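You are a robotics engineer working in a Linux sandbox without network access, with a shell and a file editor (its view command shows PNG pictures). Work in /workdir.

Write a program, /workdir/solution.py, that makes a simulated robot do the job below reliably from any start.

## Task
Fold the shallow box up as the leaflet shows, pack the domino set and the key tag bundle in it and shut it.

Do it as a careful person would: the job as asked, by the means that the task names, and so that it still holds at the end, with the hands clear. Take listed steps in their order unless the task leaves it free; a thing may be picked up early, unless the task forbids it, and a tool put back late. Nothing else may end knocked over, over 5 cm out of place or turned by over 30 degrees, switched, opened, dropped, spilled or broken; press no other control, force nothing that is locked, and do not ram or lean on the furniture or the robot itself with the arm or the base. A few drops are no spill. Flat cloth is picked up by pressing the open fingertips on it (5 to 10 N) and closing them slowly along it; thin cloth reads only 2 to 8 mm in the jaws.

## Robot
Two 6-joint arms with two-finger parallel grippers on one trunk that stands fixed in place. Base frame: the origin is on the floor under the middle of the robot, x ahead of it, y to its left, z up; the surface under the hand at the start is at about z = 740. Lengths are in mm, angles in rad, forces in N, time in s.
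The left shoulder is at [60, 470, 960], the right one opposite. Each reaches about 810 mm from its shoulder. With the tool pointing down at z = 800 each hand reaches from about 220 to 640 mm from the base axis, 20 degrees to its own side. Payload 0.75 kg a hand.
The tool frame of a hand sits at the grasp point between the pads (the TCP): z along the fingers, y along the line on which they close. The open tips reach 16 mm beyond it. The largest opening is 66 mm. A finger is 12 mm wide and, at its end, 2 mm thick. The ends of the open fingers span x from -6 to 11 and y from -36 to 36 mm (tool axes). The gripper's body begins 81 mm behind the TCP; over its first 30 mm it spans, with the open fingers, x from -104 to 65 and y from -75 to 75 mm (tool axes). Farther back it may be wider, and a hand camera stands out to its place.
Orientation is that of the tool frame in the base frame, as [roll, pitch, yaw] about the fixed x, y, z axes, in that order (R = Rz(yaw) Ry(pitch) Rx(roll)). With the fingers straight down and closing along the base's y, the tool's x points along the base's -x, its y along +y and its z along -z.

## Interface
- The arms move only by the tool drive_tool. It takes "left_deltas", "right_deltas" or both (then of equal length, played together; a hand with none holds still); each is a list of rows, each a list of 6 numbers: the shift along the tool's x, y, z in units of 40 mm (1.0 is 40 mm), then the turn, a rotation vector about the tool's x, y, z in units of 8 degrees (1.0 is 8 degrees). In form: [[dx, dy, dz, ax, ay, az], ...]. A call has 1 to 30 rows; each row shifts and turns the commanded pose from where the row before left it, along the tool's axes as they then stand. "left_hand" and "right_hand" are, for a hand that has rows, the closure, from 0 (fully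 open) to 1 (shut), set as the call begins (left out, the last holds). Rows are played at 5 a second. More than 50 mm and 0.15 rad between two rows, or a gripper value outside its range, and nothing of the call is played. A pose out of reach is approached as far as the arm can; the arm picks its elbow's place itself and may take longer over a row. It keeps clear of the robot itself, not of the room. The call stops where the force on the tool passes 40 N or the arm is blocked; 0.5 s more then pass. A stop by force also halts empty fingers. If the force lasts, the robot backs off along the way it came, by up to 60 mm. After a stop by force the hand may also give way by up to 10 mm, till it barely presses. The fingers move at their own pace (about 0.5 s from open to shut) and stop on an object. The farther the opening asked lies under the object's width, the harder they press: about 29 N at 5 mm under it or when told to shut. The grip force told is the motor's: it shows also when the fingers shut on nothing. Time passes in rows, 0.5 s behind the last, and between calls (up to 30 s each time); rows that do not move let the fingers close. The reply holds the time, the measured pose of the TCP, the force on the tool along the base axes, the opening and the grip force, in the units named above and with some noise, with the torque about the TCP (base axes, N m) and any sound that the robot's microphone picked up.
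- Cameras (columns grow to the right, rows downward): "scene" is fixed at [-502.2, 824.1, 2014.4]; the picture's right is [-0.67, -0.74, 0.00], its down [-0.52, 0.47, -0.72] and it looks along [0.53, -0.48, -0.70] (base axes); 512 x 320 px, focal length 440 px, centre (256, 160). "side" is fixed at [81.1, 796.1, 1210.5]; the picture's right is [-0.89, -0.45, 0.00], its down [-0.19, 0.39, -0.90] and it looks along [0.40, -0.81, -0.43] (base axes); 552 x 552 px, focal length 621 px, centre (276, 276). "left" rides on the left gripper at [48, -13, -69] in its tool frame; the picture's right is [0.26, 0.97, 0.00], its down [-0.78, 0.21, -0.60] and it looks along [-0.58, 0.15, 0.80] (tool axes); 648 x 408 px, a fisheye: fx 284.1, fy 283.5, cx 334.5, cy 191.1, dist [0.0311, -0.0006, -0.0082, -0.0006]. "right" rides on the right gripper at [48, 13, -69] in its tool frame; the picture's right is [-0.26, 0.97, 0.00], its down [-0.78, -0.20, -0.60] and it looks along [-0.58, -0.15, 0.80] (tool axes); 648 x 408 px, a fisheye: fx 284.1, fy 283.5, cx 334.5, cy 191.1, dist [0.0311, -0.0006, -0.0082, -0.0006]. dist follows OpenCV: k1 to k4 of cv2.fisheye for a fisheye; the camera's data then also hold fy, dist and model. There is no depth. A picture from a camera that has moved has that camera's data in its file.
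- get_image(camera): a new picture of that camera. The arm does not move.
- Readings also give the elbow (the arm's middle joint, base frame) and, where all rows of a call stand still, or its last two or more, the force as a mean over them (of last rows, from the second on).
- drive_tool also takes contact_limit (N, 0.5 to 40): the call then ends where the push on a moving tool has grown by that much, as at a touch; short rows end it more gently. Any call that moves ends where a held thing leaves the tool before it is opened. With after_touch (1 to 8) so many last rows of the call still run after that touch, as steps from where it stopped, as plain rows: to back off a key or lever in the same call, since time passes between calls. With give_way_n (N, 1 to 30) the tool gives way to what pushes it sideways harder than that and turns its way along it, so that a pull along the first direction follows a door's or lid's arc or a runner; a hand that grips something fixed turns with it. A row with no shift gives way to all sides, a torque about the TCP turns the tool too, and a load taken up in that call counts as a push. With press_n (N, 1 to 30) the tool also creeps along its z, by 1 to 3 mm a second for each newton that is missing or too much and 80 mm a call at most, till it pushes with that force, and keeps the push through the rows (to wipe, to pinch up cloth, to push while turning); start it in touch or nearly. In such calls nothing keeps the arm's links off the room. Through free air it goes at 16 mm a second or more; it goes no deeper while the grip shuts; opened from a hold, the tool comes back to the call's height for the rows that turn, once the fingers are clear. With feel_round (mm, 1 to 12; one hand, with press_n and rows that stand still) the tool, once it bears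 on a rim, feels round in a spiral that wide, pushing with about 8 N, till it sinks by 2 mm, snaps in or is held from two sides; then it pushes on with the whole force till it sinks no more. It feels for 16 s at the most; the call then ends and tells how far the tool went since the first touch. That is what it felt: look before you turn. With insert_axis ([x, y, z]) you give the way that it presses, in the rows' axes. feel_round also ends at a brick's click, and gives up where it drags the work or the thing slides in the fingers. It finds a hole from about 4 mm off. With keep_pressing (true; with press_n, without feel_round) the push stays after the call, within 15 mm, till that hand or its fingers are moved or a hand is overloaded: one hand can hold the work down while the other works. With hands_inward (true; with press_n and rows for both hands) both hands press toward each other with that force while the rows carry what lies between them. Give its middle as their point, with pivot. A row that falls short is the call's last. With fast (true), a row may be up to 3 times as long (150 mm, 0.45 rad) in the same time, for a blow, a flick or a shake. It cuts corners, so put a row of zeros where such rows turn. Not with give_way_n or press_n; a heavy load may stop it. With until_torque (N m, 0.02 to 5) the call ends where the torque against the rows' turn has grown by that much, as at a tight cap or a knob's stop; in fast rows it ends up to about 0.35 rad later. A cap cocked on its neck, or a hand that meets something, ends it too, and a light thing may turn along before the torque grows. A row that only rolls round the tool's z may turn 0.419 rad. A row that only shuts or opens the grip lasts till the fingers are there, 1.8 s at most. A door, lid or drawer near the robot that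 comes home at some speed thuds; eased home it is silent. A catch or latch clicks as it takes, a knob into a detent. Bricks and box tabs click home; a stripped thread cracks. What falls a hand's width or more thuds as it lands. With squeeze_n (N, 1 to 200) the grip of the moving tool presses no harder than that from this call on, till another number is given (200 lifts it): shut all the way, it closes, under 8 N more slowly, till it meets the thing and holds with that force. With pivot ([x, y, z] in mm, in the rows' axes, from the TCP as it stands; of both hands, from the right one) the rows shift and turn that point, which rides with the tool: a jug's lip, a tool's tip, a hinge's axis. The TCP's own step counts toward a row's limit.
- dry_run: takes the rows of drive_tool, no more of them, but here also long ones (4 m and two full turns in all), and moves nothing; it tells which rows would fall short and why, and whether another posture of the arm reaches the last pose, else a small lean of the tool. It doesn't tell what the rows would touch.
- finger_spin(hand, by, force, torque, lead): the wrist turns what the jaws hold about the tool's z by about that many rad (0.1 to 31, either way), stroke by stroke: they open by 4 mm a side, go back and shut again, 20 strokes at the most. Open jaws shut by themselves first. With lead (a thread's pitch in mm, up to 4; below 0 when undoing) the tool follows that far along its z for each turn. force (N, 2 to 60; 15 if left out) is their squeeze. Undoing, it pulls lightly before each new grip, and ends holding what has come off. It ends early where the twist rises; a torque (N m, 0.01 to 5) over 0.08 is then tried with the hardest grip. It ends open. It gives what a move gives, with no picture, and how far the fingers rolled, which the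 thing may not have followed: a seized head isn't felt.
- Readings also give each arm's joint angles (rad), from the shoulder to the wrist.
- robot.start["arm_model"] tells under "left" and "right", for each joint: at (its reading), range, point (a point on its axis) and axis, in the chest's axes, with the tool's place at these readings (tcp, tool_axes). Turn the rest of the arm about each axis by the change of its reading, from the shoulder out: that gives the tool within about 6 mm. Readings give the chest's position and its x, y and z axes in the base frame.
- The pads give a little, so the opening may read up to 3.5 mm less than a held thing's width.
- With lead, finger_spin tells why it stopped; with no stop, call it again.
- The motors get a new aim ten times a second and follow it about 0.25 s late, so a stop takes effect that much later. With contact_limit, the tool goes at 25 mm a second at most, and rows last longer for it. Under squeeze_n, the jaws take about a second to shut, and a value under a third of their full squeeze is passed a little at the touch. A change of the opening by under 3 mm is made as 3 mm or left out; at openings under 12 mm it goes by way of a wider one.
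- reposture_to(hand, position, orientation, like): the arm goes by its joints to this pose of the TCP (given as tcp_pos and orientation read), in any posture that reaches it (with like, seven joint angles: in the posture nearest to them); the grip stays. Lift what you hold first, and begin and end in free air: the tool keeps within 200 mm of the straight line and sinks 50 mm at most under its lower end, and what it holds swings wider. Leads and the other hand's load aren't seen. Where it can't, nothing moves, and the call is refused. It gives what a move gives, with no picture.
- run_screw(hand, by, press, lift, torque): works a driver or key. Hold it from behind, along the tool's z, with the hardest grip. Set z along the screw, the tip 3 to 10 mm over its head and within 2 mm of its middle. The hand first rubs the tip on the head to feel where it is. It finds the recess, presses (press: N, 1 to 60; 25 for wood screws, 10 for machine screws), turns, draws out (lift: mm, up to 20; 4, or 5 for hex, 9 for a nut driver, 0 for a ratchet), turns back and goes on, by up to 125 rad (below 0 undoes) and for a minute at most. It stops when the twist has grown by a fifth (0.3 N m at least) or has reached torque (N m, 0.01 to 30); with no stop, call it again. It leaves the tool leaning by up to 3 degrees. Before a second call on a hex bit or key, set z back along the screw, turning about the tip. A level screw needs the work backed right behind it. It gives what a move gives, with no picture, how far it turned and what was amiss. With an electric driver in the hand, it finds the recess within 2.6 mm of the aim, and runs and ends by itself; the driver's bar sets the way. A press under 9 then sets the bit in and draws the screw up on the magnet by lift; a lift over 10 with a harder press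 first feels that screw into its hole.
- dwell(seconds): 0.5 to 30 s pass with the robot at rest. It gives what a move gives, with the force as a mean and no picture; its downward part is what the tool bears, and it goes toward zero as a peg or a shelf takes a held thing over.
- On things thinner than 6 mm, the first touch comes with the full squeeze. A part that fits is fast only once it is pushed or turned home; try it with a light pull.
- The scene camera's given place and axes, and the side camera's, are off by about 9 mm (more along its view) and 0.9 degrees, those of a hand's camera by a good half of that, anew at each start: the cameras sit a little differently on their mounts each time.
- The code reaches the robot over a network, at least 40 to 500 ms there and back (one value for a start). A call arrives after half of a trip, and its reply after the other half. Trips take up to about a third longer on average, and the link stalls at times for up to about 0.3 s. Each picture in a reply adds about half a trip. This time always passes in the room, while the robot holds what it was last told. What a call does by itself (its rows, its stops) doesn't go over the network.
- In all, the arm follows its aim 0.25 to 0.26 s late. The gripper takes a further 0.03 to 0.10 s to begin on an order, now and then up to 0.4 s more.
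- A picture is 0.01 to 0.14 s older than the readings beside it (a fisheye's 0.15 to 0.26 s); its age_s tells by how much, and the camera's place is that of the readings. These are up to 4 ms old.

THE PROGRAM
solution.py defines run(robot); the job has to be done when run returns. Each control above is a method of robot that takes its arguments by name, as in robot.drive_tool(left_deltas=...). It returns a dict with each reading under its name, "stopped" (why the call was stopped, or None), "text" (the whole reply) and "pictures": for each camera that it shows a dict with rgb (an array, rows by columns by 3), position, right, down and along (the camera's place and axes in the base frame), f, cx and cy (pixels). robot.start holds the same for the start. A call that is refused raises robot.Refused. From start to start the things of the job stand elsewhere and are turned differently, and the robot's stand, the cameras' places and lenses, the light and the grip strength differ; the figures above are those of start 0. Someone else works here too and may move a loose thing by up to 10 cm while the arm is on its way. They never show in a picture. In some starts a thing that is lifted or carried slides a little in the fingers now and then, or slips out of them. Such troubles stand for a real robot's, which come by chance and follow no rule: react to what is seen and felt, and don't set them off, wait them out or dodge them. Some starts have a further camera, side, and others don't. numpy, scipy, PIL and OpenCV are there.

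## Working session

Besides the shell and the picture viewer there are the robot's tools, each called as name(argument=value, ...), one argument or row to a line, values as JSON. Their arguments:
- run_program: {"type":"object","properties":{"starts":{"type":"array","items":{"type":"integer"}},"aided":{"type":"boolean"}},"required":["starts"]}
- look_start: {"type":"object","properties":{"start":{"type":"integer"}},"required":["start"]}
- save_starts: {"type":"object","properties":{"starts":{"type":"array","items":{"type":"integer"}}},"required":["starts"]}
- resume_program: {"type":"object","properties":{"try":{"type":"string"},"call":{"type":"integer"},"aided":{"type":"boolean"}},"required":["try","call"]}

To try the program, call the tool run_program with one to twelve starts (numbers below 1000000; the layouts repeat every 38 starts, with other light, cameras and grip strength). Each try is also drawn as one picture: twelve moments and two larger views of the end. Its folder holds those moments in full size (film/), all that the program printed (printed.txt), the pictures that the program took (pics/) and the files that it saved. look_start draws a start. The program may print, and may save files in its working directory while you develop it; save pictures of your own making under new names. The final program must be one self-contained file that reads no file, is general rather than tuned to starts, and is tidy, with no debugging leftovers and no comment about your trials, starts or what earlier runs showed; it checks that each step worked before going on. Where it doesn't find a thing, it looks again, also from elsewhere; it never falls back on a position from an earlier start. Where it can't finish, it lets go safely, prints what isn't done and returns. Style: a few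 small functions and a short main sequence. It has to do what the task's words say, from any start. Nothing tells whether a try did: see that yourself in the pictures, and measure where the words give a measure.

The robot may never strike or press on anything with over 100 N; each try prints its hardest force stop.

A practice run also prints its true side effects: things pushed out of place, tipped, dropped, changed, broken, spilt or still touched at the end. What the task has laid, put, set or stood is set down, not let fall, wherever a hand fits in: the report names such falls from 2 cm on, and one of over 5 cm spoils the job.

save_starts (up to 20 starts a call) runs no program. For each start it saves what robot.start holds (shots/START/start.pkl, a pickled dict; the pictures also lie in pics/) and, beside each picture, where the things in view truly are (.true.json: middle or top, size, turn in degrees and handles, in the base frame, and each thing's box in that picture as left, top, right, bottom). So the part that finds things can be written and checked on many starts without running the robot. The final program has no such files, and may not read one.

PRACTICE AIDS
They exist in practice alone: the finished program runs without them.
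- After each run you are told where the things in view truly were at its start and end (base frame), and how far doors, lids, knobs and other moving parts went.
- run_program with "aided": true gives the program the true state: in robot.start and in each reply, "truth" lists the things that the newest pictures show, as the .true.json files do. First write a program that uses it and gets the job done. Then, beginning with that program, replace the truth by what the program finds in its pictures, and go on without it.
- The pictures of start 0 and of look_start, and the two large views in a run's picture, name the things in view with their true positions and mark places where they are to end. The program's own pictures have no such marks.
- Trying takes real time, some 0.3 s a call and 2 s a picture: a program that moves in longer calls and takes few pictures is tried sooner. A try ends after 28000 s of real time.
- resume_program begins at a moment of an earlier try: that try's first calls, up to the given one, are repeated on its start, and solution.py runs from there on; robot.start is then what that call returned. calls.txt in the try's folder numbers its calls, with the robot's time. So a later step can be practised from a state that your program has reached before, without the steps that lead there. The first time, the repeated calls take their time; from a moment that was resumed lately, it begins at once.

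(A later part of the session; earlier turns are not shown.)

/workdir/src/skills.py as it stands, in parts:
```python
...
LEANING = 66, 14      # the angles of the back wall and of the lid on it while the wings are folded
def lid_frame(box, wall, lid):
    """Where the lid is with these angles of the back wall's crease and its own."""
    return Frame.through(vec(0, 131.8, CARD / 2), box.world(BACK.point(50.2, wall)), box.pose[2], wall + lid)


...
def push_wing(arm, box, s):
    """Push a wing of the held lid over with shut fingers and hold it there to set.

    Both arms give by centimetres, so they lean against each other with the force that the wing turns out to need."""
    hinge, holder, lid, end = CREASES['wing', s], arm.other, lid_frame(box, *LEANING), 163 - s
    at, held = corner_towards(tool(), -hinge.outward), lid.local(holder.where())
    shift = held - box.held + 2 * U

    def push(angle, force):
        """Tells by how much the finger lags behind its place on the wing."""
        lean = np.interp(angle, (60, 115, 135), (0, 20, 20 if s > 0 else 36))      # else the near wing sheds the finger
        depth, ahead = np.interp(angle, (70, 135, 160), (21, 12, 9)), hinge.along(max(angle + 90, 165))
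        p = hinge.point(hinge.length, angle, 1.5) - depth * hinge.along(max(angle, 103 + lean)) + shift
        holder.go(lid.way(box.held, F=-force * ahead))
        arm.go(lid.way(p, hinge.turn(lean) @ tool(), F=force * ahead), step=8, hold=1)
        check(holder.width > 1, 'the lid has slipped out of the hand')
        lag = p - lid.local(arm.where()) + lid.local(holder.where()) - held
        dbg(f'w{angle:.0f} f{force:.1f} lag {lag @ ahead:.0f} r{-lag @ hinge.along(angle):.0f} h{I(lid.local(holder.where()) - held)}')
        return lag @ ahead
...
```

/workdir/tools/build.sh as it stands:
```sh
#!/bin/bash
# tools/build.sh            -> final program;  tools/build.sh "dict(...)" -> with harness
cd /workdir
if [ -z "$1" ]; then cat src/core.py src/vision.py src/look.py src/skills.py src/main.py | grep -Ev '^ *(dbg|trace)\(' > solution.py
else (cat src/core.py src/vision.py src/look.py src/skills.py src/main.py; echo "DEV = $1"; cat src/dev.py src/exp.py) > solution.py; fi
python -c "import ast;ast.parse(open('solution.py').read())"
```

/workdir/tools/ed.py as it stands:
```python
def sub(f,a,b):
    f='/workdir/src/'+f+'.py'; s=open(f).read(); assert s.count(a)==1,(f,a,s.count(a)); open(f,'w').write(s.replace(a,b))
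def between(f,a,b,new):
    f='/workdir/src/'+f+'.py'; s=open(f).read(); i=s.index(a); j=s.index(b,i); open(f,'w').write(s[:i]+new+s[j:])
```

resume_program(
  try="116_start5359",
  call=778,
  aided=true,
)

```text
start 5359: the program ran to its end; ended at 1507 s after 153 calls; force stops 0; side effects: none; picture: runs/119_start5359/film.png
truly, at the start (base frame, mm): shallow box middle [442.0, -202.0, 741.0], turned 9.0 degrees; domino set middle [521.0, -442.0, 753.0], turned 25.0 degrees; shallow box inside top [442.0, -201.0, 743.0], turned 9.0 degrees; key tag bundle middle [576.0, 280.0, 752.0], turned 99.0 degrees; shallow box lid flap middle [395.0, 99.0, 741.0], turned to 0.0 degrees (shut 90.0, open 0.0); shallow box left lid wing middle [319.0, -7.0, 741.0], turned to 0.0 degrees (shut 90.0, open 0.0); shallow box lid middle [410.0, 4.0, 741.0], turned to 0.0 degrees (shut 90.0, open 0.0); shallow box right lid wing middle [500.0, 21.0, 741.0], turned to 0.0 degrees (shut 90.0, open 0.0); shallow box left back ear middle [325.0, -113.0, 741.0], turned to 0.0 degrees (shut 90.0, open 0.0); shallow box back wall middle [426.0, -97.0, 741.0], turned to -0.0 degrees (shut 90.0, open 0.0); shallow box left side middle [342.0, -218.0, 741.0], turned to -0.0 degrees (shut 90.0, open 0.0); shallow box left front ear middle [358.0, -324.0, 741.0], turned to -0.0 degrees (shut 90.0, open 0.0); shallow box right back ear middle [526.0, -82.0, 741.0], turned to 0.0 degrees (shut 90.0, open 0.0); shallow box front wall middle [459.0, -308.0, 741.0], turned to -0.0 degrees (shut 90.0, open 0.0); shallow box wall top middle [463.0, -336.0, 741.0], turned to -0.0 degrees (shut 90.0, open 0.0); shallow box inner wall middle [467.0, -363.0, 741.0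], turned to 0.0 degrees (shut 90.0, open 0.0)
truly, at the end (base frame, mm): shallow box middle [420.0, -93.0, 741.0], turned -1.0 degrees; domino set middle [521.0, -442.0, 753.0], turned 25.0 degrees; shallow box inside top [420.0, -91.0, 743.0], turned -1.0 degrees; key tag bundle middle [440.0, 432.0, 752.0], turned -180.0 degrees; shallow box wall top middle [419.0, -171.0, 792.0], turned to 88.1 degrees (shut 90.0, open 0.0); shallow box inner wall middle [419.0, -168.0, 767.0], turned to 91.0 degrees (shut 90.0, open 0.0); shallow box front wall middle [419.0, -175.0, 767.0], turned to 89.4 degrees (shut 90.0, open 0.0); shallow box left front ear middle [372.0, -171.0, 767.0], turned to 89.6 degrees (shut 90.0, open 0.0); shallow box left side middle [343.0, -92.0, 767.0], turned to 90.0 degrees (shut 90.0, open 0.0); shallow box right side middle [496.0, -94.0, 767.0], turned to 90.0 degrees (shut 90.0, open 0.0); shallow box left lid wing middle [350.0, 119.0, 765.0], turned to 89.5 degrees (shut 90.0, open 0.0); shallow box lid flap middle [423.0, 200.0, 766.0], turned to 64.3 degrees (shut 90.0, open 0.0); shallow box lid middle [422.0, 115.0, 746.0], turned to -1.6 degrees (shut 90.0, open 0.0); shallow box left back ear middle [372.0, -20.0, 766.0], turned to 102.6 degrees (shut 90.0, open 0.0); shallow box right back ear middle [470.0, -21.0, 766.0], turned to 102.6 degrees (shut 90.0, open 0.0); shallow box right lid wing middle [492.0, 117.0, 765.0], turned to 98.4 degrees (shut 90.0, open 0.0)
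truly, parts that move: shallow box lid flap turns from 90 (shut) to 0 (open) degrees: 0 at the start, 0 to 109.6 on the way, 64.3 at the end; shallow box left lid wing turns from 90 (shut) to 0 (open) degrees: 0 at the start, 0 to 149.8 on the way, 89.5 at the end; shallow box lid turns from 90 (shut) to 0 (open) degrees: 0 at the start, -1.6 to 9.2 on the way, -1.6 at the end; shallow box right lid wing turns from 90 (shut) to 0 (open) degrees: 0 at the start, 0 to 164.2 on the way, 98.4 at the end; shallow box left back ear turns from 90 (shut) to 0 (open) degrees: 0 at the start, 0 to 102.7 on the way, 102.6 at the end; shallow box back wall turns from 90 (shut) to 0 (open) degrees: -0 at the start, -0 to 69 on the way, 68.3 at the end; shallow box left side turns from 90 (shut) to 0 (open) degrees: -0 at the start, -0 to 90 on the way, 90 at the end; shallow box left front ear turns from 90 (shut) to 0 (open) degrees: -0 at the start, -0 to 89.8 on the way, 89.6 at the end
922 twisted! l[2,279,24] e[2,1,1] F[-1,1,1] w2 d[-3.9 -0.2 -0.1] LF110 lid-1
931 at [419.3 -95.2 -0.6] back=3 lid=-1 flap=65 w+=100 w-=98 | d[-1 0.4 0.5] LF64
real 847
```

```bash
cd /workdir; cut -c1-120 runs/119_start5359/out.txt
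```

```text
resume (np.float64(0.0), '116_start5359', 778)
== 17 fold_wings_and_flap 778
783 w28 f0.0 lag 4 r5 h[-1,2,1]  BW69 FW89 IW90 LBE103 LF10 LLW21 LS90 RBE103 RLW28 RS90 WT89 lid9
786 w33 f1.2 lag 3 r4 h[0,3,1]  RLW33
789 w45 f1.4 lag 3 r5 h[-1,3,0]  RLW46
792 w57 f1.7 lag 4 r5 h[-1,4,0]  RLW54
795 w68 f2.0 lag 4 r6 h[-1,3,0]  RLW64
798 w80 f2.3 lag 3 r5 h[0,4,-1]  RLW78
801 w92 f2.6 lag -0 r1 h[0,5,-1]  RLW97
804 w103 f2.6 lag -3 r-2 h[-1,6,0]  RLW112
807 w115 f2.3 lag 2 r-4 h[-3,6,3]  RLW118
810 w127 f2.5 lag 7 r-7 h[-5,5,6]  RLW120
813 w127 f3.1 lag -4 r3 h[2,8,-1]  RLW151
816 w139 f2.7 lag -9 r6 h[5,9,-1]  RLW156
819 w150 f1.9 lag -4 r4 h[3,8,-1]  RLW160
822 w162 f1.6 lag 1 r3 h[2,8,-1]  RLW162
824 held  RLW164
827 w145 f1.4 lag -6 r5 h[2,9,-1]  RLW158
830 w128 f0.9 lag -3 r4 h[2,7,-2]  RLW139
833 w114 f0.4 lag 1 r4 h[1,6,-3]  RLW118
835 off  RLW98
837 done! l[3,127,177] e[1,3,6] F[-1,1,0] w2 d[-4.9 -5.2 -0.1] 
842 w24 f0.0 lag 0 r0 h[0,0,0]  LFE90
845 w29 f1.2 lag -2 r-4 h[-4,-3,2]  LLW24
848 w42 f1.2 lag 2 r-2 h[-4,-3,2]  LLW30
851 w54 f1.3 lag 5 r-1 h[-3,-3,1]  LLW37
854 w54 f1.8 lag 5 r0 h[-2,-2,1]  
857 w54 f2.2 lag 4 r1 h[-1,-2,0]  LLW39
860 w66 f2.5 lag 6 r1 h[0,-1,-1]  LLW48
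863 w66 f3.1 lag 0 r2 h[1,-1,-2]  LLW57
866 w78 f3.1 lag -7 r2 h[-1,-2,-1]  LLW78
869 w91 f2.5 lag -5 r2 h[-2,-1,0]  LLW90
872 w103 f2.1 lag -2 r-0 h[-1,0,2]  LLW100
875 w115 f2.0 lag -2 r-1 h[-1,1,2]  LLW112
878 w127 f1.8 lag -2 r-3 h[0,2,4]  LLW126
881 w140 f1.7 lag -2 r-5 h[0,2,4]  LLW138
884 w152 f1.5 lag -2 r-6 h[1,2,4]  LLW145
887 w164 f1.4 lag 3 r-7 h[5,2,0]  LLW147
890 w164 f1.6 lag 3 r-7 h[5,3,0]  
893 w164 f1.8 lag 0 r-9 h[4,3,0]  
895 held  LLW150
898 w145 f1.4 lag -3 r-6 h[-1,1,4]  LLW142
901 w128 f0.9 lag -4 r-3 h[-1,1,3]  LLW129
904 w114 f0.4 lag -2 r-2 h[0,0,3]  LLW111
906 off  LLW90
908 done! l[2,124,177] e[1,0,7] F[1,-2,1] w2 d[-4.9 -1.2 -0.1] 
913 clamp r[0,-76,26] e[0,2,0] F[0,0,4] w8  IW92
919 flap l[2,200,189] e[2,0,2] F[-1,1,1] w2  LF2 lid3
922 twisted! l[2,279,24] e[2,1,1] F[-1,1,1] w2 d[-3.9 -0.2 -0.1] LF110 lid-1
931 at [419.3 -95.2 -0.6] back=3 lid=-1 flap=65 w+=100 w-=98 | d[-1 0.4 0.5] LF64
real 847
```

```bash
cd /workdir; python - <<'E'
exec(open('tools/ed.py').read())
sub('skills',"lid_frame(box, *LEANING), 163 - s","lid_frame(box, *LEANING), 165 - 3 * s")
sub('skills',"(21, 12, 9)), hinge","(21, 12, 8 + 2 * s)), hinge")
E
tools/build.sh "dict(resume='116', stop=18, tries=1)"
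```

```text
(no output)
```

```bash
cd /workdir && ls && cat tools/build.sh && grep -n "def push_wing" -A70 src/skills.py
```

```text
dev
pics
runs
shots
solution.py
src
src_061
src_066
src_068
src_070
src_077
src_082
src_086
src_098
src_102
src_106
src_106b
src_113
src_116
start0
tools
v
#!/bin/bash
# tools/build.sh            -> final program;  tools/build.sh "dict(...)" -> with harness
cd /workdir
if [ -z "$1" ]; then cat src/core.py src/vision.py src/look.py src/skills.py src/main.py | grep -Ev '^ *(dbg|trace)\(' > solution.py
else (cat src/core.py src/vision.py src/look.py src/skills.py src/main.py; echo "DEV = $1"; cat src/dev.py src/exp.py) > solution.py; fi
python -c "import ast;ast.parse(open('solution.py').read())"
331:def push_wing(arm, box, s):
332-    """Push a wing of the held lid over with shut fingers and hold it there to set.
333-
334-    Both arms give by centimetres, so they lean against each other with the force that the wing turns out to need."""
335-    hinge, holder, lid, end = CREASES['wing', s], arm.other, lid_frame(box, *LEANING), 165 - 3 * s
336-    at, held = corner_towards(tool(), -hinge.outward), lid.local(holder.where())
337-    shift = held - box.held + 2 * U
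338-
339-    def push(angle, force):
340-        """Tells by how much the finger lags behind its place on the wing."""
341-        lean = np.interp(angle, (60, 115, 135), (0, 20, 20 if s > 0 else 36))      # else the near wing sheds the finger
342-        depth, ahead = np.interp(angle, (70, 135, 160), (21, 12, 8 + 2 * s)), hinge.along(max(angle + 90, 165))
343-        p = hinge.point(hinge.length, angle, 1.5) - depth * hinge.along(max(angle, 103 + lean)) + shift
344-        holder.go(lid.way(box.held, F=-force * ahead))
345-        arm.go(lid.way(p, hinge.turn(lean) @ tool(), F=force * ahead), step=8, hold=1)
346-        check(holder.width > 1, 'the lid has slipped out of the hand')
347-        lag = p - lid.local(arm.where()) + lid.local(holder.where()) - held
348-        dbg(f'w{angle:.0f} f{force:.1f} lag {lag @ ahead:.0f} r{-lag @ hinge.along(angle):.0f} h{I(lid.local(holder.where()) - held)}')
349-        return lag @ ahead
350-    outside, start, force = hinge.point(hinge.length + 14, 0) + shift, box.angles['wing', s], 1.2
351-    arm.jump(lid.way(outside + 90 * Z, tool(), at))
352-    arm.go(lid.way(outside), grip=0)
353-    push(start, 0)
354-    for angle in np.linspace(start + 5, end, 12):
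355-        for _ in range(4):
356-            lag = push(angle, force)
357-            force = np.clip(force + lag / 12, 1.2, 4.5)
358-            if lag < (5 if angle < end else 2.5):
359-                break
360-    check(lag < 6, 'the wing does not fold over')
361-    arm.rig.wait(10)
362-    dbg('held')
363-    for angle, force in ((145, 1.4), (128, 0.9), (114, 0.4)):
364-        push(angle, force)
365-    arm.go(lid.way(hinge.point(hinge.length + 12, 95, 3) + shift), step=6)
366-    dbg('off')
367-    arm.go(lid.way(outside + 90 * Z, tool()))
368-    dbg('done!', holder)
369-
370-
371-def twist_flap(arm, box):
372-    """Shift the grip from the lid to its flap, and open the lid wide while the flap stays up."""
373-    arm.go(holding_lid(box, 58, 12), holding_lid(box, 50, 10))
374-    arm.go(grip=12, hold=2)
375-    arm.go(holding_flap(box, 50, 0), hold=1)
376-    pinch(arm, 'flap')
377-    arm.go(*(holding_flap(box, *angles) for angles in np.linspace((50, 0), (1, 110), 24)), hold=1)
378-    arm.rig.wait(10)
379-    dbg('twisted!', arm)
380-    arm.go(*(holding_flap(box, 1, angle) for angle in range(100, 65, -8)))
381-    release_flap(arm, box, 1, 66)
382-
383-
384-def break_back(arm, box):
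385-    """Lift the lid by its flap far enough for it to stay off the table."""
386-    lift_by_flap(arm, box, 42, 70)
387-    arm.rig.wait(6)
388-    dbg('lifted', arm)
389-    arm.go(*(holding_flap(box, wall, 66) for wall in (35, 29, 23, 17, 12)))
390-    release_flap(arm, box, 12, 66)
391-
392-
393-def swing_lid(rig, box):
394-    """Raise the back wall and swing the lid most of the way over, while the front hand keeps the box from sliding."""
395-    R = BACK.turn(-42) @ tool(90)
396-    at = corner_towards(R, -V)
397-
398-    def rising(angle):
399-        depth, blend = np.interp(angle, (7, 50, 70), (20, 22, 35)), np.clip((angle - 60) / 10, 0, 1)
400-        at_edge, on_face = BACK.point(202, angle) + depth * BACK.along(-116), BACK.point(202 - depth, angle, 1.5)
401-        pull = 0.7 * BACK.along(angle + 90) - np.cos(np.radians(angle)) * BACK.along(angle)
```

```bash
cd /workdir; wc -l src/*.py solution.py; ls runs | tail -20
```

```text
   323 src/core.py
    91 src/dev.py
     8 src/exp.py
   142 src/look.py
   332 src/main.py
   457 src/skills.py
   282 src/vision.py
  1636 solution.py
  3271 total
114_start5342
114_start5344
114_start5349
114_start5354
115_start5334
116_start5359
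116_start5361
116_start5363
116_start5368
116_start5371
116_start5372
116_start5374
116_start5375
116_start5377
116_start5382
116_start5384
116_start5387
117_start5359
118_start5382
119_start5359
```

resume_program(
  try="116_start5382",
  call=880,
  aided=true,
)

```text
start 5382: the program ran to its end; ended at 1515 s after 153 calls; force stops 0; side effects: none; picture: runs/120_start5382/film.png
truly, at the start (base frame, mm): shallow box middle [455.0, 21.0, 741.0], turned 159.0 degrees; domino set middle [456.0, -409.0, 753.0], turned -28.0 degrees; shallow box inside top [454.0, 19.0, 743.0], turned 159.0 degrees; key tag bundle middle [374.0, 296.0, 752.0], turned 52.0 degrees; shallow box lid middle [380.0, -174.0, 741.0], turned to 0.0 degrees (shut 90.0, open 0.0); shallow box right lid wing middle [294.0, -144.0, 741.0], turned to 0.0 degrees (shut 90.0, open 0.0); shallow box lid flap middle [345.0, -264.0, 741.0], turned to 0.0 degrees (shut 90.0, open 0.0); shallow box left lid wing middle [464.0, -210.0, 741.0], turned to 0.0 degrees (shut 90.0, open 0.0); shallow box back wall middle [416.0, -79.0, 741.0], turned to -0.0 degrees (shut 90.0, open 0.0); shallow box right front ear middle [398.0, 157.0, 741.0], turned to -0.0 degrees (shut 90.0, open 0.0); shallow box right back ear middle [322.0, -42.0, 741.0], turned to 0.0 degrees (shut 90.0, open 0.0); shallow box right side middle [360.0, 57.0, 741.0], turned to -0.0 degrees (shut 90.0, open 0.0); shallow box left back ear middle [511.0, -115.0, 741.0], turned to 0.0 degrees (shut 90.0, open 0.0); shallow box front wall middle [493.0, 120.0, 741.0], turned to -0.0 degrees (shut 90.0, open 0.0); shallow box wall top middle [503.0, 147.0, 741.0], turned to -0.0 degrees (shut 90.0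, open 0.0); shallow box inner wall middle [513.0, 173.0, 741.0], turned to 0.0 degrees (shut 90.0, open 0.0)
truly, at the end (base frame, mm): shallow box middle [413.0, 88.0, 741.0], turned 180.0 degrees; domino set middle [434.0, -436.0, 753.0], turned 0.0 degrees; shallow box inside top [413.0, 87.0, 743.0], turned 180.0 degrees; key tag bundle middle [444.0, 426.0, 752.0], turned 0.0 degrees; shallow box wall top middle [413.0, 167.0, 792.0], turned to 88.3 degrees (shut 90.0, open 0.0); shallow box inner wall middle [413.0, 163.0, 767.0], turned to 90.8 degrees (shut 90.0, open 0.0); shallow box front wall middle [413.0, 170.0, 767.0], turned to 89.4 degrees (shut 90.0, open 0.0); shallow box left front ear middle [460.0, 167.0, 767.0], turned to 89.6 degrees (shut 90.0, open 0.0); shallow box right front ear middle [366.0, 167.0, 767.0], turned to 89.6 degrees (shut 90.0, open 0.0); shallow box right lid wing middle [344.0, -122.0, 766.0], turned to 99.8 degrees (shut 90.0, open 0.0); shallow box left side middle [490.0, 88.0, 767.0], turned to 90.0 degrees (shut 90.0, open 0.0); shallow box right side middle [336.0, 88.0, 767.0], turned to 89.8 degrees (shut 90.0, open 0.0); shallow box lid flap middle [413.0, -204.0, 769.0], turned to 64.1 degrees (shut 90.0, open 0.0); shallow box lid middle [413.0, -120.0, 747.0], turned to -1.7 degrees (shut 90.0, open 0.0); shallow box left back ear middle [462.0, 16.0, 766.0], turned to 102.6 degrees (shut 90.0, open 0.0); shallow box right back ear middle [364.0, 16.0, 767.0], turned to 102.6 degrees (shut 90.0, open 0.0)
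truly, parts that move: shallow box lid turns from 90 (shut) to 0 (open) degrees: 0 at the start, -1.7 to 9.7 on the way, -1.7 at the end; shallow box right lid wing turns from 90 (shut) to 0 (open) degrees: 0 at the start, 0 to 166.7 on the way, 99.8 at the end; shallow box lid flap turns from 90 (shut) to 0 (open) degrees: 0 at the start, 0 to 109.3 on the way, 64.1 at the end; shallow box left lid wing turns from 90 (shut) to 0 (open) degrees: 0 at the start, 0 to 172 on the way, 103.3 at the end; shallow box back wall turns from 90 (shut) to 0 (open) degrees: -0 at the start, -0 to 67.7 on the way, 66.6 at the end; shallow box right front ear turns from 90 (shut) to 0 (open) degrees: -0 at the start, -0 to 90 on the way, 89.6 at the end; shallow box right back ear turns from 90 (shut) to 0 (open) degrees: 0 at the start, 0 to 102.7 on the way, 102.6 at the end; shallow box right side turns from 90 (shut) to 0 (open) degrees: -0 at the start, -0 to 89.8 on the way, 89.8 at the end
1024 twisted! r[2,279,24] e[2,1,2] F[-2,2,2] w2 d[-2 -1.3 -0.2] LF109 lid-1
1033 at [411.8 -95.5 -0.6] back=3 lid=-1 flap=64 w+=104 w-=98 | d[-2.1 -0.3 0.1] LF64 LFE90 WT88
real 754
```

```bash
cd /workdir && cat runs/120_start5382/out.txt | cut -c1-200
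```

```text
resume (np.float64(0.0), '116_start5382', 880)
== 17 fold_wings_and_flap 880
885 w28 f0.0 lag 1 r2 h[0,1,0]  BW67 FW89 IW89 LBE103 LF11 LLW27 LS90 RBE103 RLW20 RS90 WT90 lid10
888 w33 f1.2 lag -0 r3 h[1,3,-1]  LLW34
891 w45 f1.2 lag 1 r3 h[0,4,0]  LLW42
894 w56 f1.3 lag 4 r4 h[-1,3,1]  LLW49
897 w68 f1.6 lag 6 r4 h[-2,3,2]  LLW57
900 w68 f2.2 lag 6 r5 h[-2,3,2]  
903 w68 f2.7 lag 4 r4 h[-1,4,1]  LLW60
906 w80 f3.0 lag -1 r3 h[2,5,-2]  LLW80
909 w92 f2.9 lag -4 r0 h[3,5,-2]  LLW98
912 w103 f2.6 lag -5 r-2 h[1,5,0]  LLW112
915 w115 f2.2 lag -1 r-3 h[-1,6,2]  LLW118
918 w127 f2.1 lag 6 r-6 h[-3,6,4]  lid8
921 w127 f2.6 lag 4 r-6 h[-4,6,5]  LLW120
924 w139 f2.9 lag 4 r-8 h[-4,6,6]  LLW132
927 w150 f3.2 lag -3 r-5 h[-2,8,6]  LF9 LLW158
930 w162 f3.0 lag -3 r-6 h[-3,8,6]  LLW170
932 held  LLW172
935 w145 f1.4 lag -5 r-1 h[0,8,3]  LLW156
938 w128 f0.9 lag -3 r3 h[3,9,0]  LLW137
941 w114 f0.4 lag -3 r2 h[2,7,-1]  LLW119
943 off  LLW103
945 done! r[3,126,176] e[1,2,6] F[2,-1,1] w2 d[-3 -4.3 -0.2] 
950 w24 f0.0 lag -0 r-0 h[0,0,0]  LF11 RFE90
953 w29 f1.2 lag 0 r0 h[-2,-1,-1]  RLW23
956 w41 f1.2 lag 2 r1 h[-2,0,0]  RLW30
959 w54 f1.4 lag 7 r2 h[-2,-1,0]  RLW36
962 w54 f1.9 lag 5 r2 h[-1,-1,-1]  
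965 w54 f2.3 lag 5 r3 h[-1,-1,-1]  RLW38
968 w54 f2.8 lag 3 r4 h[1,-1,-2]  RLW41
971 w67 f3.0 lag 5 r4 h[3,0,-3]  RLW51
974 w79 f3.4 lag -12 r4 h[0,-1,-1]  RLW88
977 w92 f2.4 lag -5 r3 h[-1,-1,-1]  RLW93
980 w105 f2.1 lag -1 r0 h[0,0,1]  RLW103
983 w117 f2.0 lag 0 r-1 h[0,0,0]  RLW115
986 w130 f2.0 lag -1 r-2 h[0,1,2]  RLW129
989 w143 f2.0 lag 0 r-4 h[0,1,2]  RLW140
992 w155 f2.0 lag 1 r-8 h[2,2,1]  RLW147
995 w168 f2.0 lag -1 r-4 h[2,2,2]  RLW164
997 held  RLW166
1000 w145 f1.4 lag -4 r-1 h[-2,3,4]  RLW146
1003 w128 f0.9 lag -6 r1 h[-2,2,5]  RLW132
1006 w114 f0.4 lag -4 r0 h[-1,2,3]  RLW114
1008 off  RLW100
1010 done! r[2,124,178] e[0,0,7] F[-1,2,1] w2 d[-3 -2.3 -0.2] 
1015 clamp l[0,-78,27] e[0,0,1] F[0,1,5] w9  IW91
1021 flap r[1,201,189] e[1,2,1] F[-2,2,0] w2  LF3 lid3
1024 twisted! r[2,279,24] e[2,1,2] F[-2,2,2] w2 d[-2 -1.3 -0.2] LF109 lid-1
1033 at [411.8 -95.5 -0.6] back=3 lid=-1 flap=64 w+=104 w-=98 | d[-2.1 -0.3 0.1] LF64 LFE90 WT88
real 754
```

```bash
cd /workdir && python - <<'E'
exec(open('tools/ed.py').read())
sub('skills', "lid_frame(box, *LEANING), 165 - 3 * s", "lid_frame(box, *LEANING), 162 - 4 * s")
E
rm -rf src_121; cp -r src src_121; tools/build.sh; awk 'length>122' solution.py; grep -n "dbg\|trace\|DEV" solution.py; wc -l solution.py; python -m pyflakes solution.py 2>&1 | head; sed -n 1,330p solution.py
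```

```text
1499 solution.py
python3.13: No module named pyflakes
"""Fold a mailer box up from its flat blank, pack two things in it and shut it.

Lengths are in mm, angles in degrees (joints in rad), forces in N. The box's frame has u across it, v towards
the lid and z up from the table. All is planned with the lid on the robot's left; where it lies on the right,
the world is mirrored and the hands swap roles.
"""
from collections import namedtuple
from contextlib import suppress
from itertools import product

import cv2
import numpy as np
from scipy.spatial.transform import Rotation

TABLE = 740.0
U, V, Z = np.eye(3)


class Failed(Exception):
    """A step did not work."""


def check(condition, trouble):
    if not condition:
        raise Failed(trouble)


# ---------------------------------------------------------------- geometry

def vec(*values):
    return np.array(values, float)


def turn(axis, degrees=1.0):
    return cv2.Rodrigues(np.radians(degrees) * np.asarray(axis, float))[0]


def rotvec(R):
    return Rotation.from_matrix(R).as_rotvec()


def unit(v):
    return v / np.maximum(np.linalg.norm(v, axis=-1, keepdims=True), 1e-9)


def tool(yaw=0, tilt=0, towards=0):
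    """Fingers down, closing along v turned by yaw, then tilted to point towards a heading."""
    return turn(turn(Z, towards) @ -V, tilt) @ turn(Z, yaw) @ np.diag([-1.0, 1.0, -1.0])


def tip(y=0.0):
    """A fingertip in tool axes, y from the middle of the jaws."""
    return vec(2.5, y, 16)


def finger(R, direction, width):
    """Of a hand's two fingertips, the one that lies towards a direction."""
    return tip(np.sign(R[:, 1] @ direction) * width / 2)


# The point `at` of the tool goes to p with orientation R and pushes with F. None keeps the last R or at.
Way = namedtuple('Way', 'p R at F')


class Frame:
    """A place on the table, on a floor that lies on it or, pitched about its u, on the raised lid."""

    def __init__(self, x=0.0, y=0.0, yaw=0.0, floor=0.0, pitch=0.0):
        self.pose, self.height, self.pitch = vec(x, y, yaw), TABLE + floor, pitch

    @classmethod
    def through(cls, point, place, yaw, pitch=0.0):
        """The frame with a yaw and pitch that has one of its points at a place."""
        x, y, z = place - cls(yaw=yaw, pitch=pitch).axes @ point
        return cls(x, y, yaw, z - TABLE, pitch)

    @property
    def axes(self):
        return turn(Z, self.pose[2]) @ turn(U, self.pitch)

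    def world(self, p):
        return np.asarray(p, float) @ self.axes.T + [*self.pose[:2], self.height]

    def local(self, p):
        return (p - vec(*self.pose[:2], self.height)) @ self.axes

    def way(self, p, R=None, at=None, F=(0, 0, 0)):
        return Way(self.world(p), None if R is None else self.axes @ R, at, self.axes @ F)


# ---------------------------------------------------------------- arms

UPPER_ARM, FOREARM, HAND, ELBOW_BEND = 305.9, 300.0, 199.8, 0.1974
LOWEST, HIGHEST = vec(-3.05, -1.81, 0.035, -3.05, -1.83, -3.05), vec(3.05, 1.22, 3.1, 3.05, 2.19, 3.05)
STIFFNESS = vec(46, 300, 280, 25, 200, 15) * 1000      # N mm per rad
FRICTION = vec(2.6, 12.8, 6.5, 3.5, 3.8, 2) / 1000     # rad that a joint trails its command
FLANGE = np.array([[0, 0, 1.0], [0, 1, 0], [-1, 0, 0]])
OPEN = 66


def spin(axis, rad):
    return cv2.Rodrigues(rad * axis)[0]


class Arm:
    """One arm. It plans in true joint angles and makes up for their offsets, sag, friction and give."""

    def __init__(self, rig, side):
        self.rig, self.side = rig, side
        self.name = 'left' if side * rig.mirror[1] > 0 else 'right'
        self.shoulder = vec(60, 470 * side, 960)
        self.errors = np.zeros(15)      # joint offsets, the camera's shift and turn on its mount, the shoulder's shift
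        start, M = rig.robot.start, rig.mirror
        R = Rotation.from_euler('xyz', start[self.name + '_orientation']).as_matrix()
        camera = start['pictures'][self.name]
        self.mount = (M * ((np.array(camera['position']) - start[self.name + '_tcp_pos']) @ R),
                      M[:, None] * (R.T @ np.array([camera['right'], camera['down'], camera['along']]).T))
        self.at = tip()
        self.resync()
        self.sent = self.holding(self.aim)

    def chain(self, q):
        """The tool's position and orientation, and a point on each joint's axis with its direction."""
        s, R = -self.side, spin(Z, -self.side * q[0])
        elbow = self.shoulder + R @ spin(V, q[1] + ELBOW_BEND) @ Z * UPPER_ARM
        fore = R @ spin(V, q[1] + q[2] - np.pi / 2) @ spin(U, s * q[3])
        wrist, hand = elbow + fore[:, 0] * FOREARM, fore @ spin(V, q[4]) @ spin(U, s * q[5])
        axes = [s * Z, R[:, 1], R[:, 1], s * fore[:, 0], fore[:, 1], s * hand[:, 0]]
        points = [self.shoulder, self.shoulder, elbow, wrist, wrist, wrist]
        return wrist + hand[:, 0] * HAND, hand @ FLANGE, np.array(points), np.array(axes)

    def solve(self, p, R):
        """The joint angles for a tool pose, or None."""
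        s, w = -self.side, p - R[:, 2] * HAND - self.shoulder - self.errors[12:]
        d = np.linalg.norm(w)
        if not 150 < d < UPPER_ARM + FOREARM - 2:
            return None
        q0 = s * np.arctan2(w[1], w[0])
        q1 = np.arccos(w[2] / d) - np.arccos((UPPER_ARM ** 2 + d * d - FOREARM ** 2) / (2 * UPPER_ARM * d)) - ELBOW_BEND
        q2 = np.arccos((d * d - UPPER_ARM ** 2 - FOREARM ** 2) / (2 * UPPER_ARM * FOREARM)) + ELBOW_BEND
        M = (spin(Z, s * q0) @ spin(V, q1 + q2 - np.pi / 2)).T @ R @ FLANGE.T
        q = vec(q0, q1, q2, s * np.arctan2(M[1, 0], -M[2, 0]), np.arccos(np.clip(M[0, 0], -1, 1)),
                s * np.arctan2(M[0, 1], M[0, 2]))
        return q if np.all((LOWEST < q - self.offsets) & (q - self.offsets < HIGHEST)) else None

    def sag(self, q):
        """What the command must exceed the joint angles by to carry the arm's weight."""
        _, R, points, axes = self.chain(q)
        masses = [(0.75, points[3] + R[:, 2] * 90), (0.7, points[2:4].mean(0)), (0.8, points[1:3].mean(0))]
        shoulder, elbow = (sum(m * np.cross(p - points[j], Z) @ axes[j] for m, p in masses[:4 - j]) for j in (1, 2))
        return vec(0, 31.4 * shoulder, 21.6 * elbow, 0, 0, 0) / 1e6

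    @property
    def other(self):
        return self.rig.arms[self.side < 0]

    @property
    def offsets(self):
        return np.radians(self.errors[:6])

    @property
    def joints(self):
        return np.delete(self.rig.reading[self.name + '_joint angles'], 2)

    @property
    def width(self):
        return self.rig.reading[self.name + '_width']

    @property
    def force(self):
        return self.rig.mirror * self.rig.reading[self.name + '_force']

    @property
    def torque(self):
        return 1000 * self.rig.axial * self.rig.reading[self.name + '_ft_torque']

    def target(self, at=None):
        return self.goal[0] + self.goal[1] @ (self.at if at is None else at)

    def where(self, at=None):
        p, R = self.chain(self.joints + self.offsets)[:2]
        return p + R @ (self.at if at is None else at) + self.errors[12:]

    def camera(self, joints):
        p, R = self.chain(joints + self.offsets)[:2]
        return p + R @ (self.mount[0] + self.errors[6:9]) + self.errors[12:], R @ turn(self.errors[9:12]) @ self.mount[1]

    def resync(self, q=None):
        """Plan on from the joint angles q, else from where the arm stands."""
        self.aim = self.joints + self.offsets if q is None else q
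        p, R = self.chain(self.aim)[:2]
        self.goal, self.push, self.slack = (p + self.errors[12:], R), np.zeros(3), np.zeros(6)

    def holding(self, q):
        """The commanded pose that keeps the arm at the joint angles q."""
        return self.chain(q - self.offsets + self.sag(q))[:2]

    def reaches(self, way):
        p = way.p - way.R @ way.at
        return all(self.solve(p + margin * unit(p - self.shoulder), way.R) is not None for margin in (0, 12))

    def jump(self, way):
        """Go through free air by the joints."""
        q, M = self.solve(way.p - way.R @ way.at, way.R), self.rig.mirror
        check(q is not None, f'the {self.name} hand cannot reach {way.p.round()}')
        p, R = self.holding(q)
        angles = Rotation.from_matrix(M[:, None] * R * M).as_euler('xyz')
        stop = self.rig.call('reposture_to', hand=self.name, position=(M * p).tolist(), orientation=angles.tolist(),
                             like=np.insert(q - self.offsets, 2, 0).tolist())
        check(not stop, stop)
        self.at, self.sent = way.at, (p, R)
        self.resync(q)

    def command(self, point, R, push):
        """The pose to send so that the tool's point comes there and pushes that hard."""
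        q = self.solve(point - R @ self.at, R)
        check(q is not None and abs(q - self.aim).max() < 0.8, f'the {self.name} hand cannot reach {point.round()}')
        _, _, points, axes = self.chain(q)
        aim = q + np.cross(axes, point - points) @ push / STIFFNESS
        self.slack, self.aim = np.clip(self.slack + (aim - self.aim) / 0.002, -1, 1), aim
        return self.chain(aim - self.offsets + self.sag(q) + self.slack * FRICTION)[:2]

    def go(self, *ways, grip=None, squeeze=None, step=30, swing=6, hold=0):
        """Go straight from way to way, by at most step mm and swing degrees a row, then rest for hold rows."""
        poses = []
        for way in ways:
            (p, R), self.at = self.goal, self.at if way.at is None else way.at
            start, twist = p + R @ self.at, np.zeros(3) if way.R is None else rotvec(R.T @ way.R)
            n = int(max(np.linalg.norm(way.p - start) / step, np.degrees(np.linalg.norm(twist)) / swing) * 0.999) + 1
            poses += [self.command(start + f * (way.p - start), R @ spin(twist, f), self.push + f * (way.F - self.push))
                      for f in np.arange(1, n + 1) / n]
            R = R @ spin(twist, 1)
            self.goal, self.push = (way.p - R @ self.at, R), way.F
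        options = {} if grip is None else {self.name + '_hand': float(np.clip(1 - grip / OPEN, 0, 1))}
        if squeeze:
            options['squeeze_n'] = squeeze
        poses = poses or [self.sent]
        self.play(poses + poses[-1:] * hold, options)

    def play(self, poses, options):
        """Send poses as rows. Card that slips off the fingers stops a call; then both arms take up their aims again."""
        while poses:
            rows, done, M, A, other = [], [], self.rig.mirror, self.rig.axial, self.other.sent
            for (p0, R0), (p1, R1) in zip([self.sent] + poses, poses):
                shift, twist = (p1 - p0) @ R0, rotvec(R0.T @ R1)
                n = int(max(np.linalg.norm(shift) / 48, np.linalg.norm(twist) / 0.145)) + 1
                if len(rows) + n > 30:
                    break
                rows += [[*M * (shift @ spin(twist, i / n)) / 40 / n, *A * np.degrees(twist) / 8 / n] for i in range(n)]
                done.append(len(rows))
            stop = self.rig.call('drive_tool', **{self.name + '_deltas': np.array(rows).tolist()}, **options)
            if not stop:
                self.sent, poses = poses[len(done) - 1], poses[len(done):]
                continue
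            check('left the tool' in stop, stop)
            poses = poses[min(np.searchsorted(done, int(stop.split()[3])), len(done) - 1):]
            self.other.play([other], {})

    def bear(self, F):
        """Push with F from where the fingertip has come to rest, so that no error of place adds to the force."""
        self.go(Way(self.where(), None, None, F), hold=1)

    def press(self, way, force):
        """Feel down for the card at a way's point and bear on it."""
        self.go(way._replace(p=way.p + 10 * Z))
        for height in range(4, -13, -2):
            self.go(way._replace(p=way.p + height * Z))
            if self.force[2] > 12 or self.where()[2] > self.target()[2] + 5:
                return self.bear(-force * Z)
        raise Failed('the card is not where it was expected')

    def lower(self, way, distance):
        """Feel down the last stretch to a way's point. Tells how far over it the hand comes to rest."""
        for above in range(distance, -1, -4):
            self.go(way._replace(p=way.p + above * Z))
            if self.force[2] > 9 and self.where()[2] > self.target()[2] + 2.5:
                break
        return self.where()[2] - way.p[2]

    def rise(self, height):
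        """Ease off and go straight up to a height over the table."""
        p = self.target()
        if p[2] < TABLE + height - 1 or self.push.any():
            self.go(*(Way(vec(*p[:2], z), None, None, np.zeros(3)) for z in (p[2], max(p[2], TABLE + height))))

    def hover(self, way, grip, height=90):
        """Go over a way's point through free air, and set the jaws there."""
        self.rise(min(height, 110))
        self.jump(Way(vec(*way.p[:2], TABLE + height), way.R, way.at, np.zeros(3)))
        self.go(grip=grip, squeeze=200)


class Rig:
    """The robot, seen as it is or in a mirror. One arm works at the box's front and one at its back."""

    def __init__(self, robot):
        self.robot, self.reading, self.clicks = robot, robot.start, 0
        self.edge, self.views = 380, []      # x of the table's front edge, and the pictures that map the table
        self.things = {}                     # where the things to be packed were last seen
        self.face(1)

    def face(self, sign):
        self.mirror, self.axial = vec(1, sign, 1), vec(sign, 1, sign)
        self.front, self.back = self.arms = Arm(self, -1), Arm(self, 1)

    def over_table(self, points):
        """Which points lie over the part of the table that is worked on."""
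        return (points[..., 0] > self.edge + 4) & (points[..., 0] < 610) & (abs(points[..., 1]) < 480)

    def call(self, control, **arguments):
        try:
            self.reading = getattr(self.robot, control)(**arguments)
        except self.robot.Refused as refusal:
            return f'refused: {refusal}'
        self.clicks += sum(line.count('click') for line in self.reading['text'].split('\n') if line.startswith('heard'))
        for arm in self.arms if self.reading['stopped'] else ():
            arm.sent = arm.holding(arm.joints + arm.offsets)
        return self.reading['stopped']

    def wait(self, seconds):
        self.call('dwell', seconds=seconds)


# ---------------------------------------------------------------- the box

CARD = 3.0
THINGS = {'domino set': vec(110, 45, 26), 'key tag bundle': vec(100, 40, 25)}
Panel = namedtuple('Panel', 'parent crease outward corners')
```

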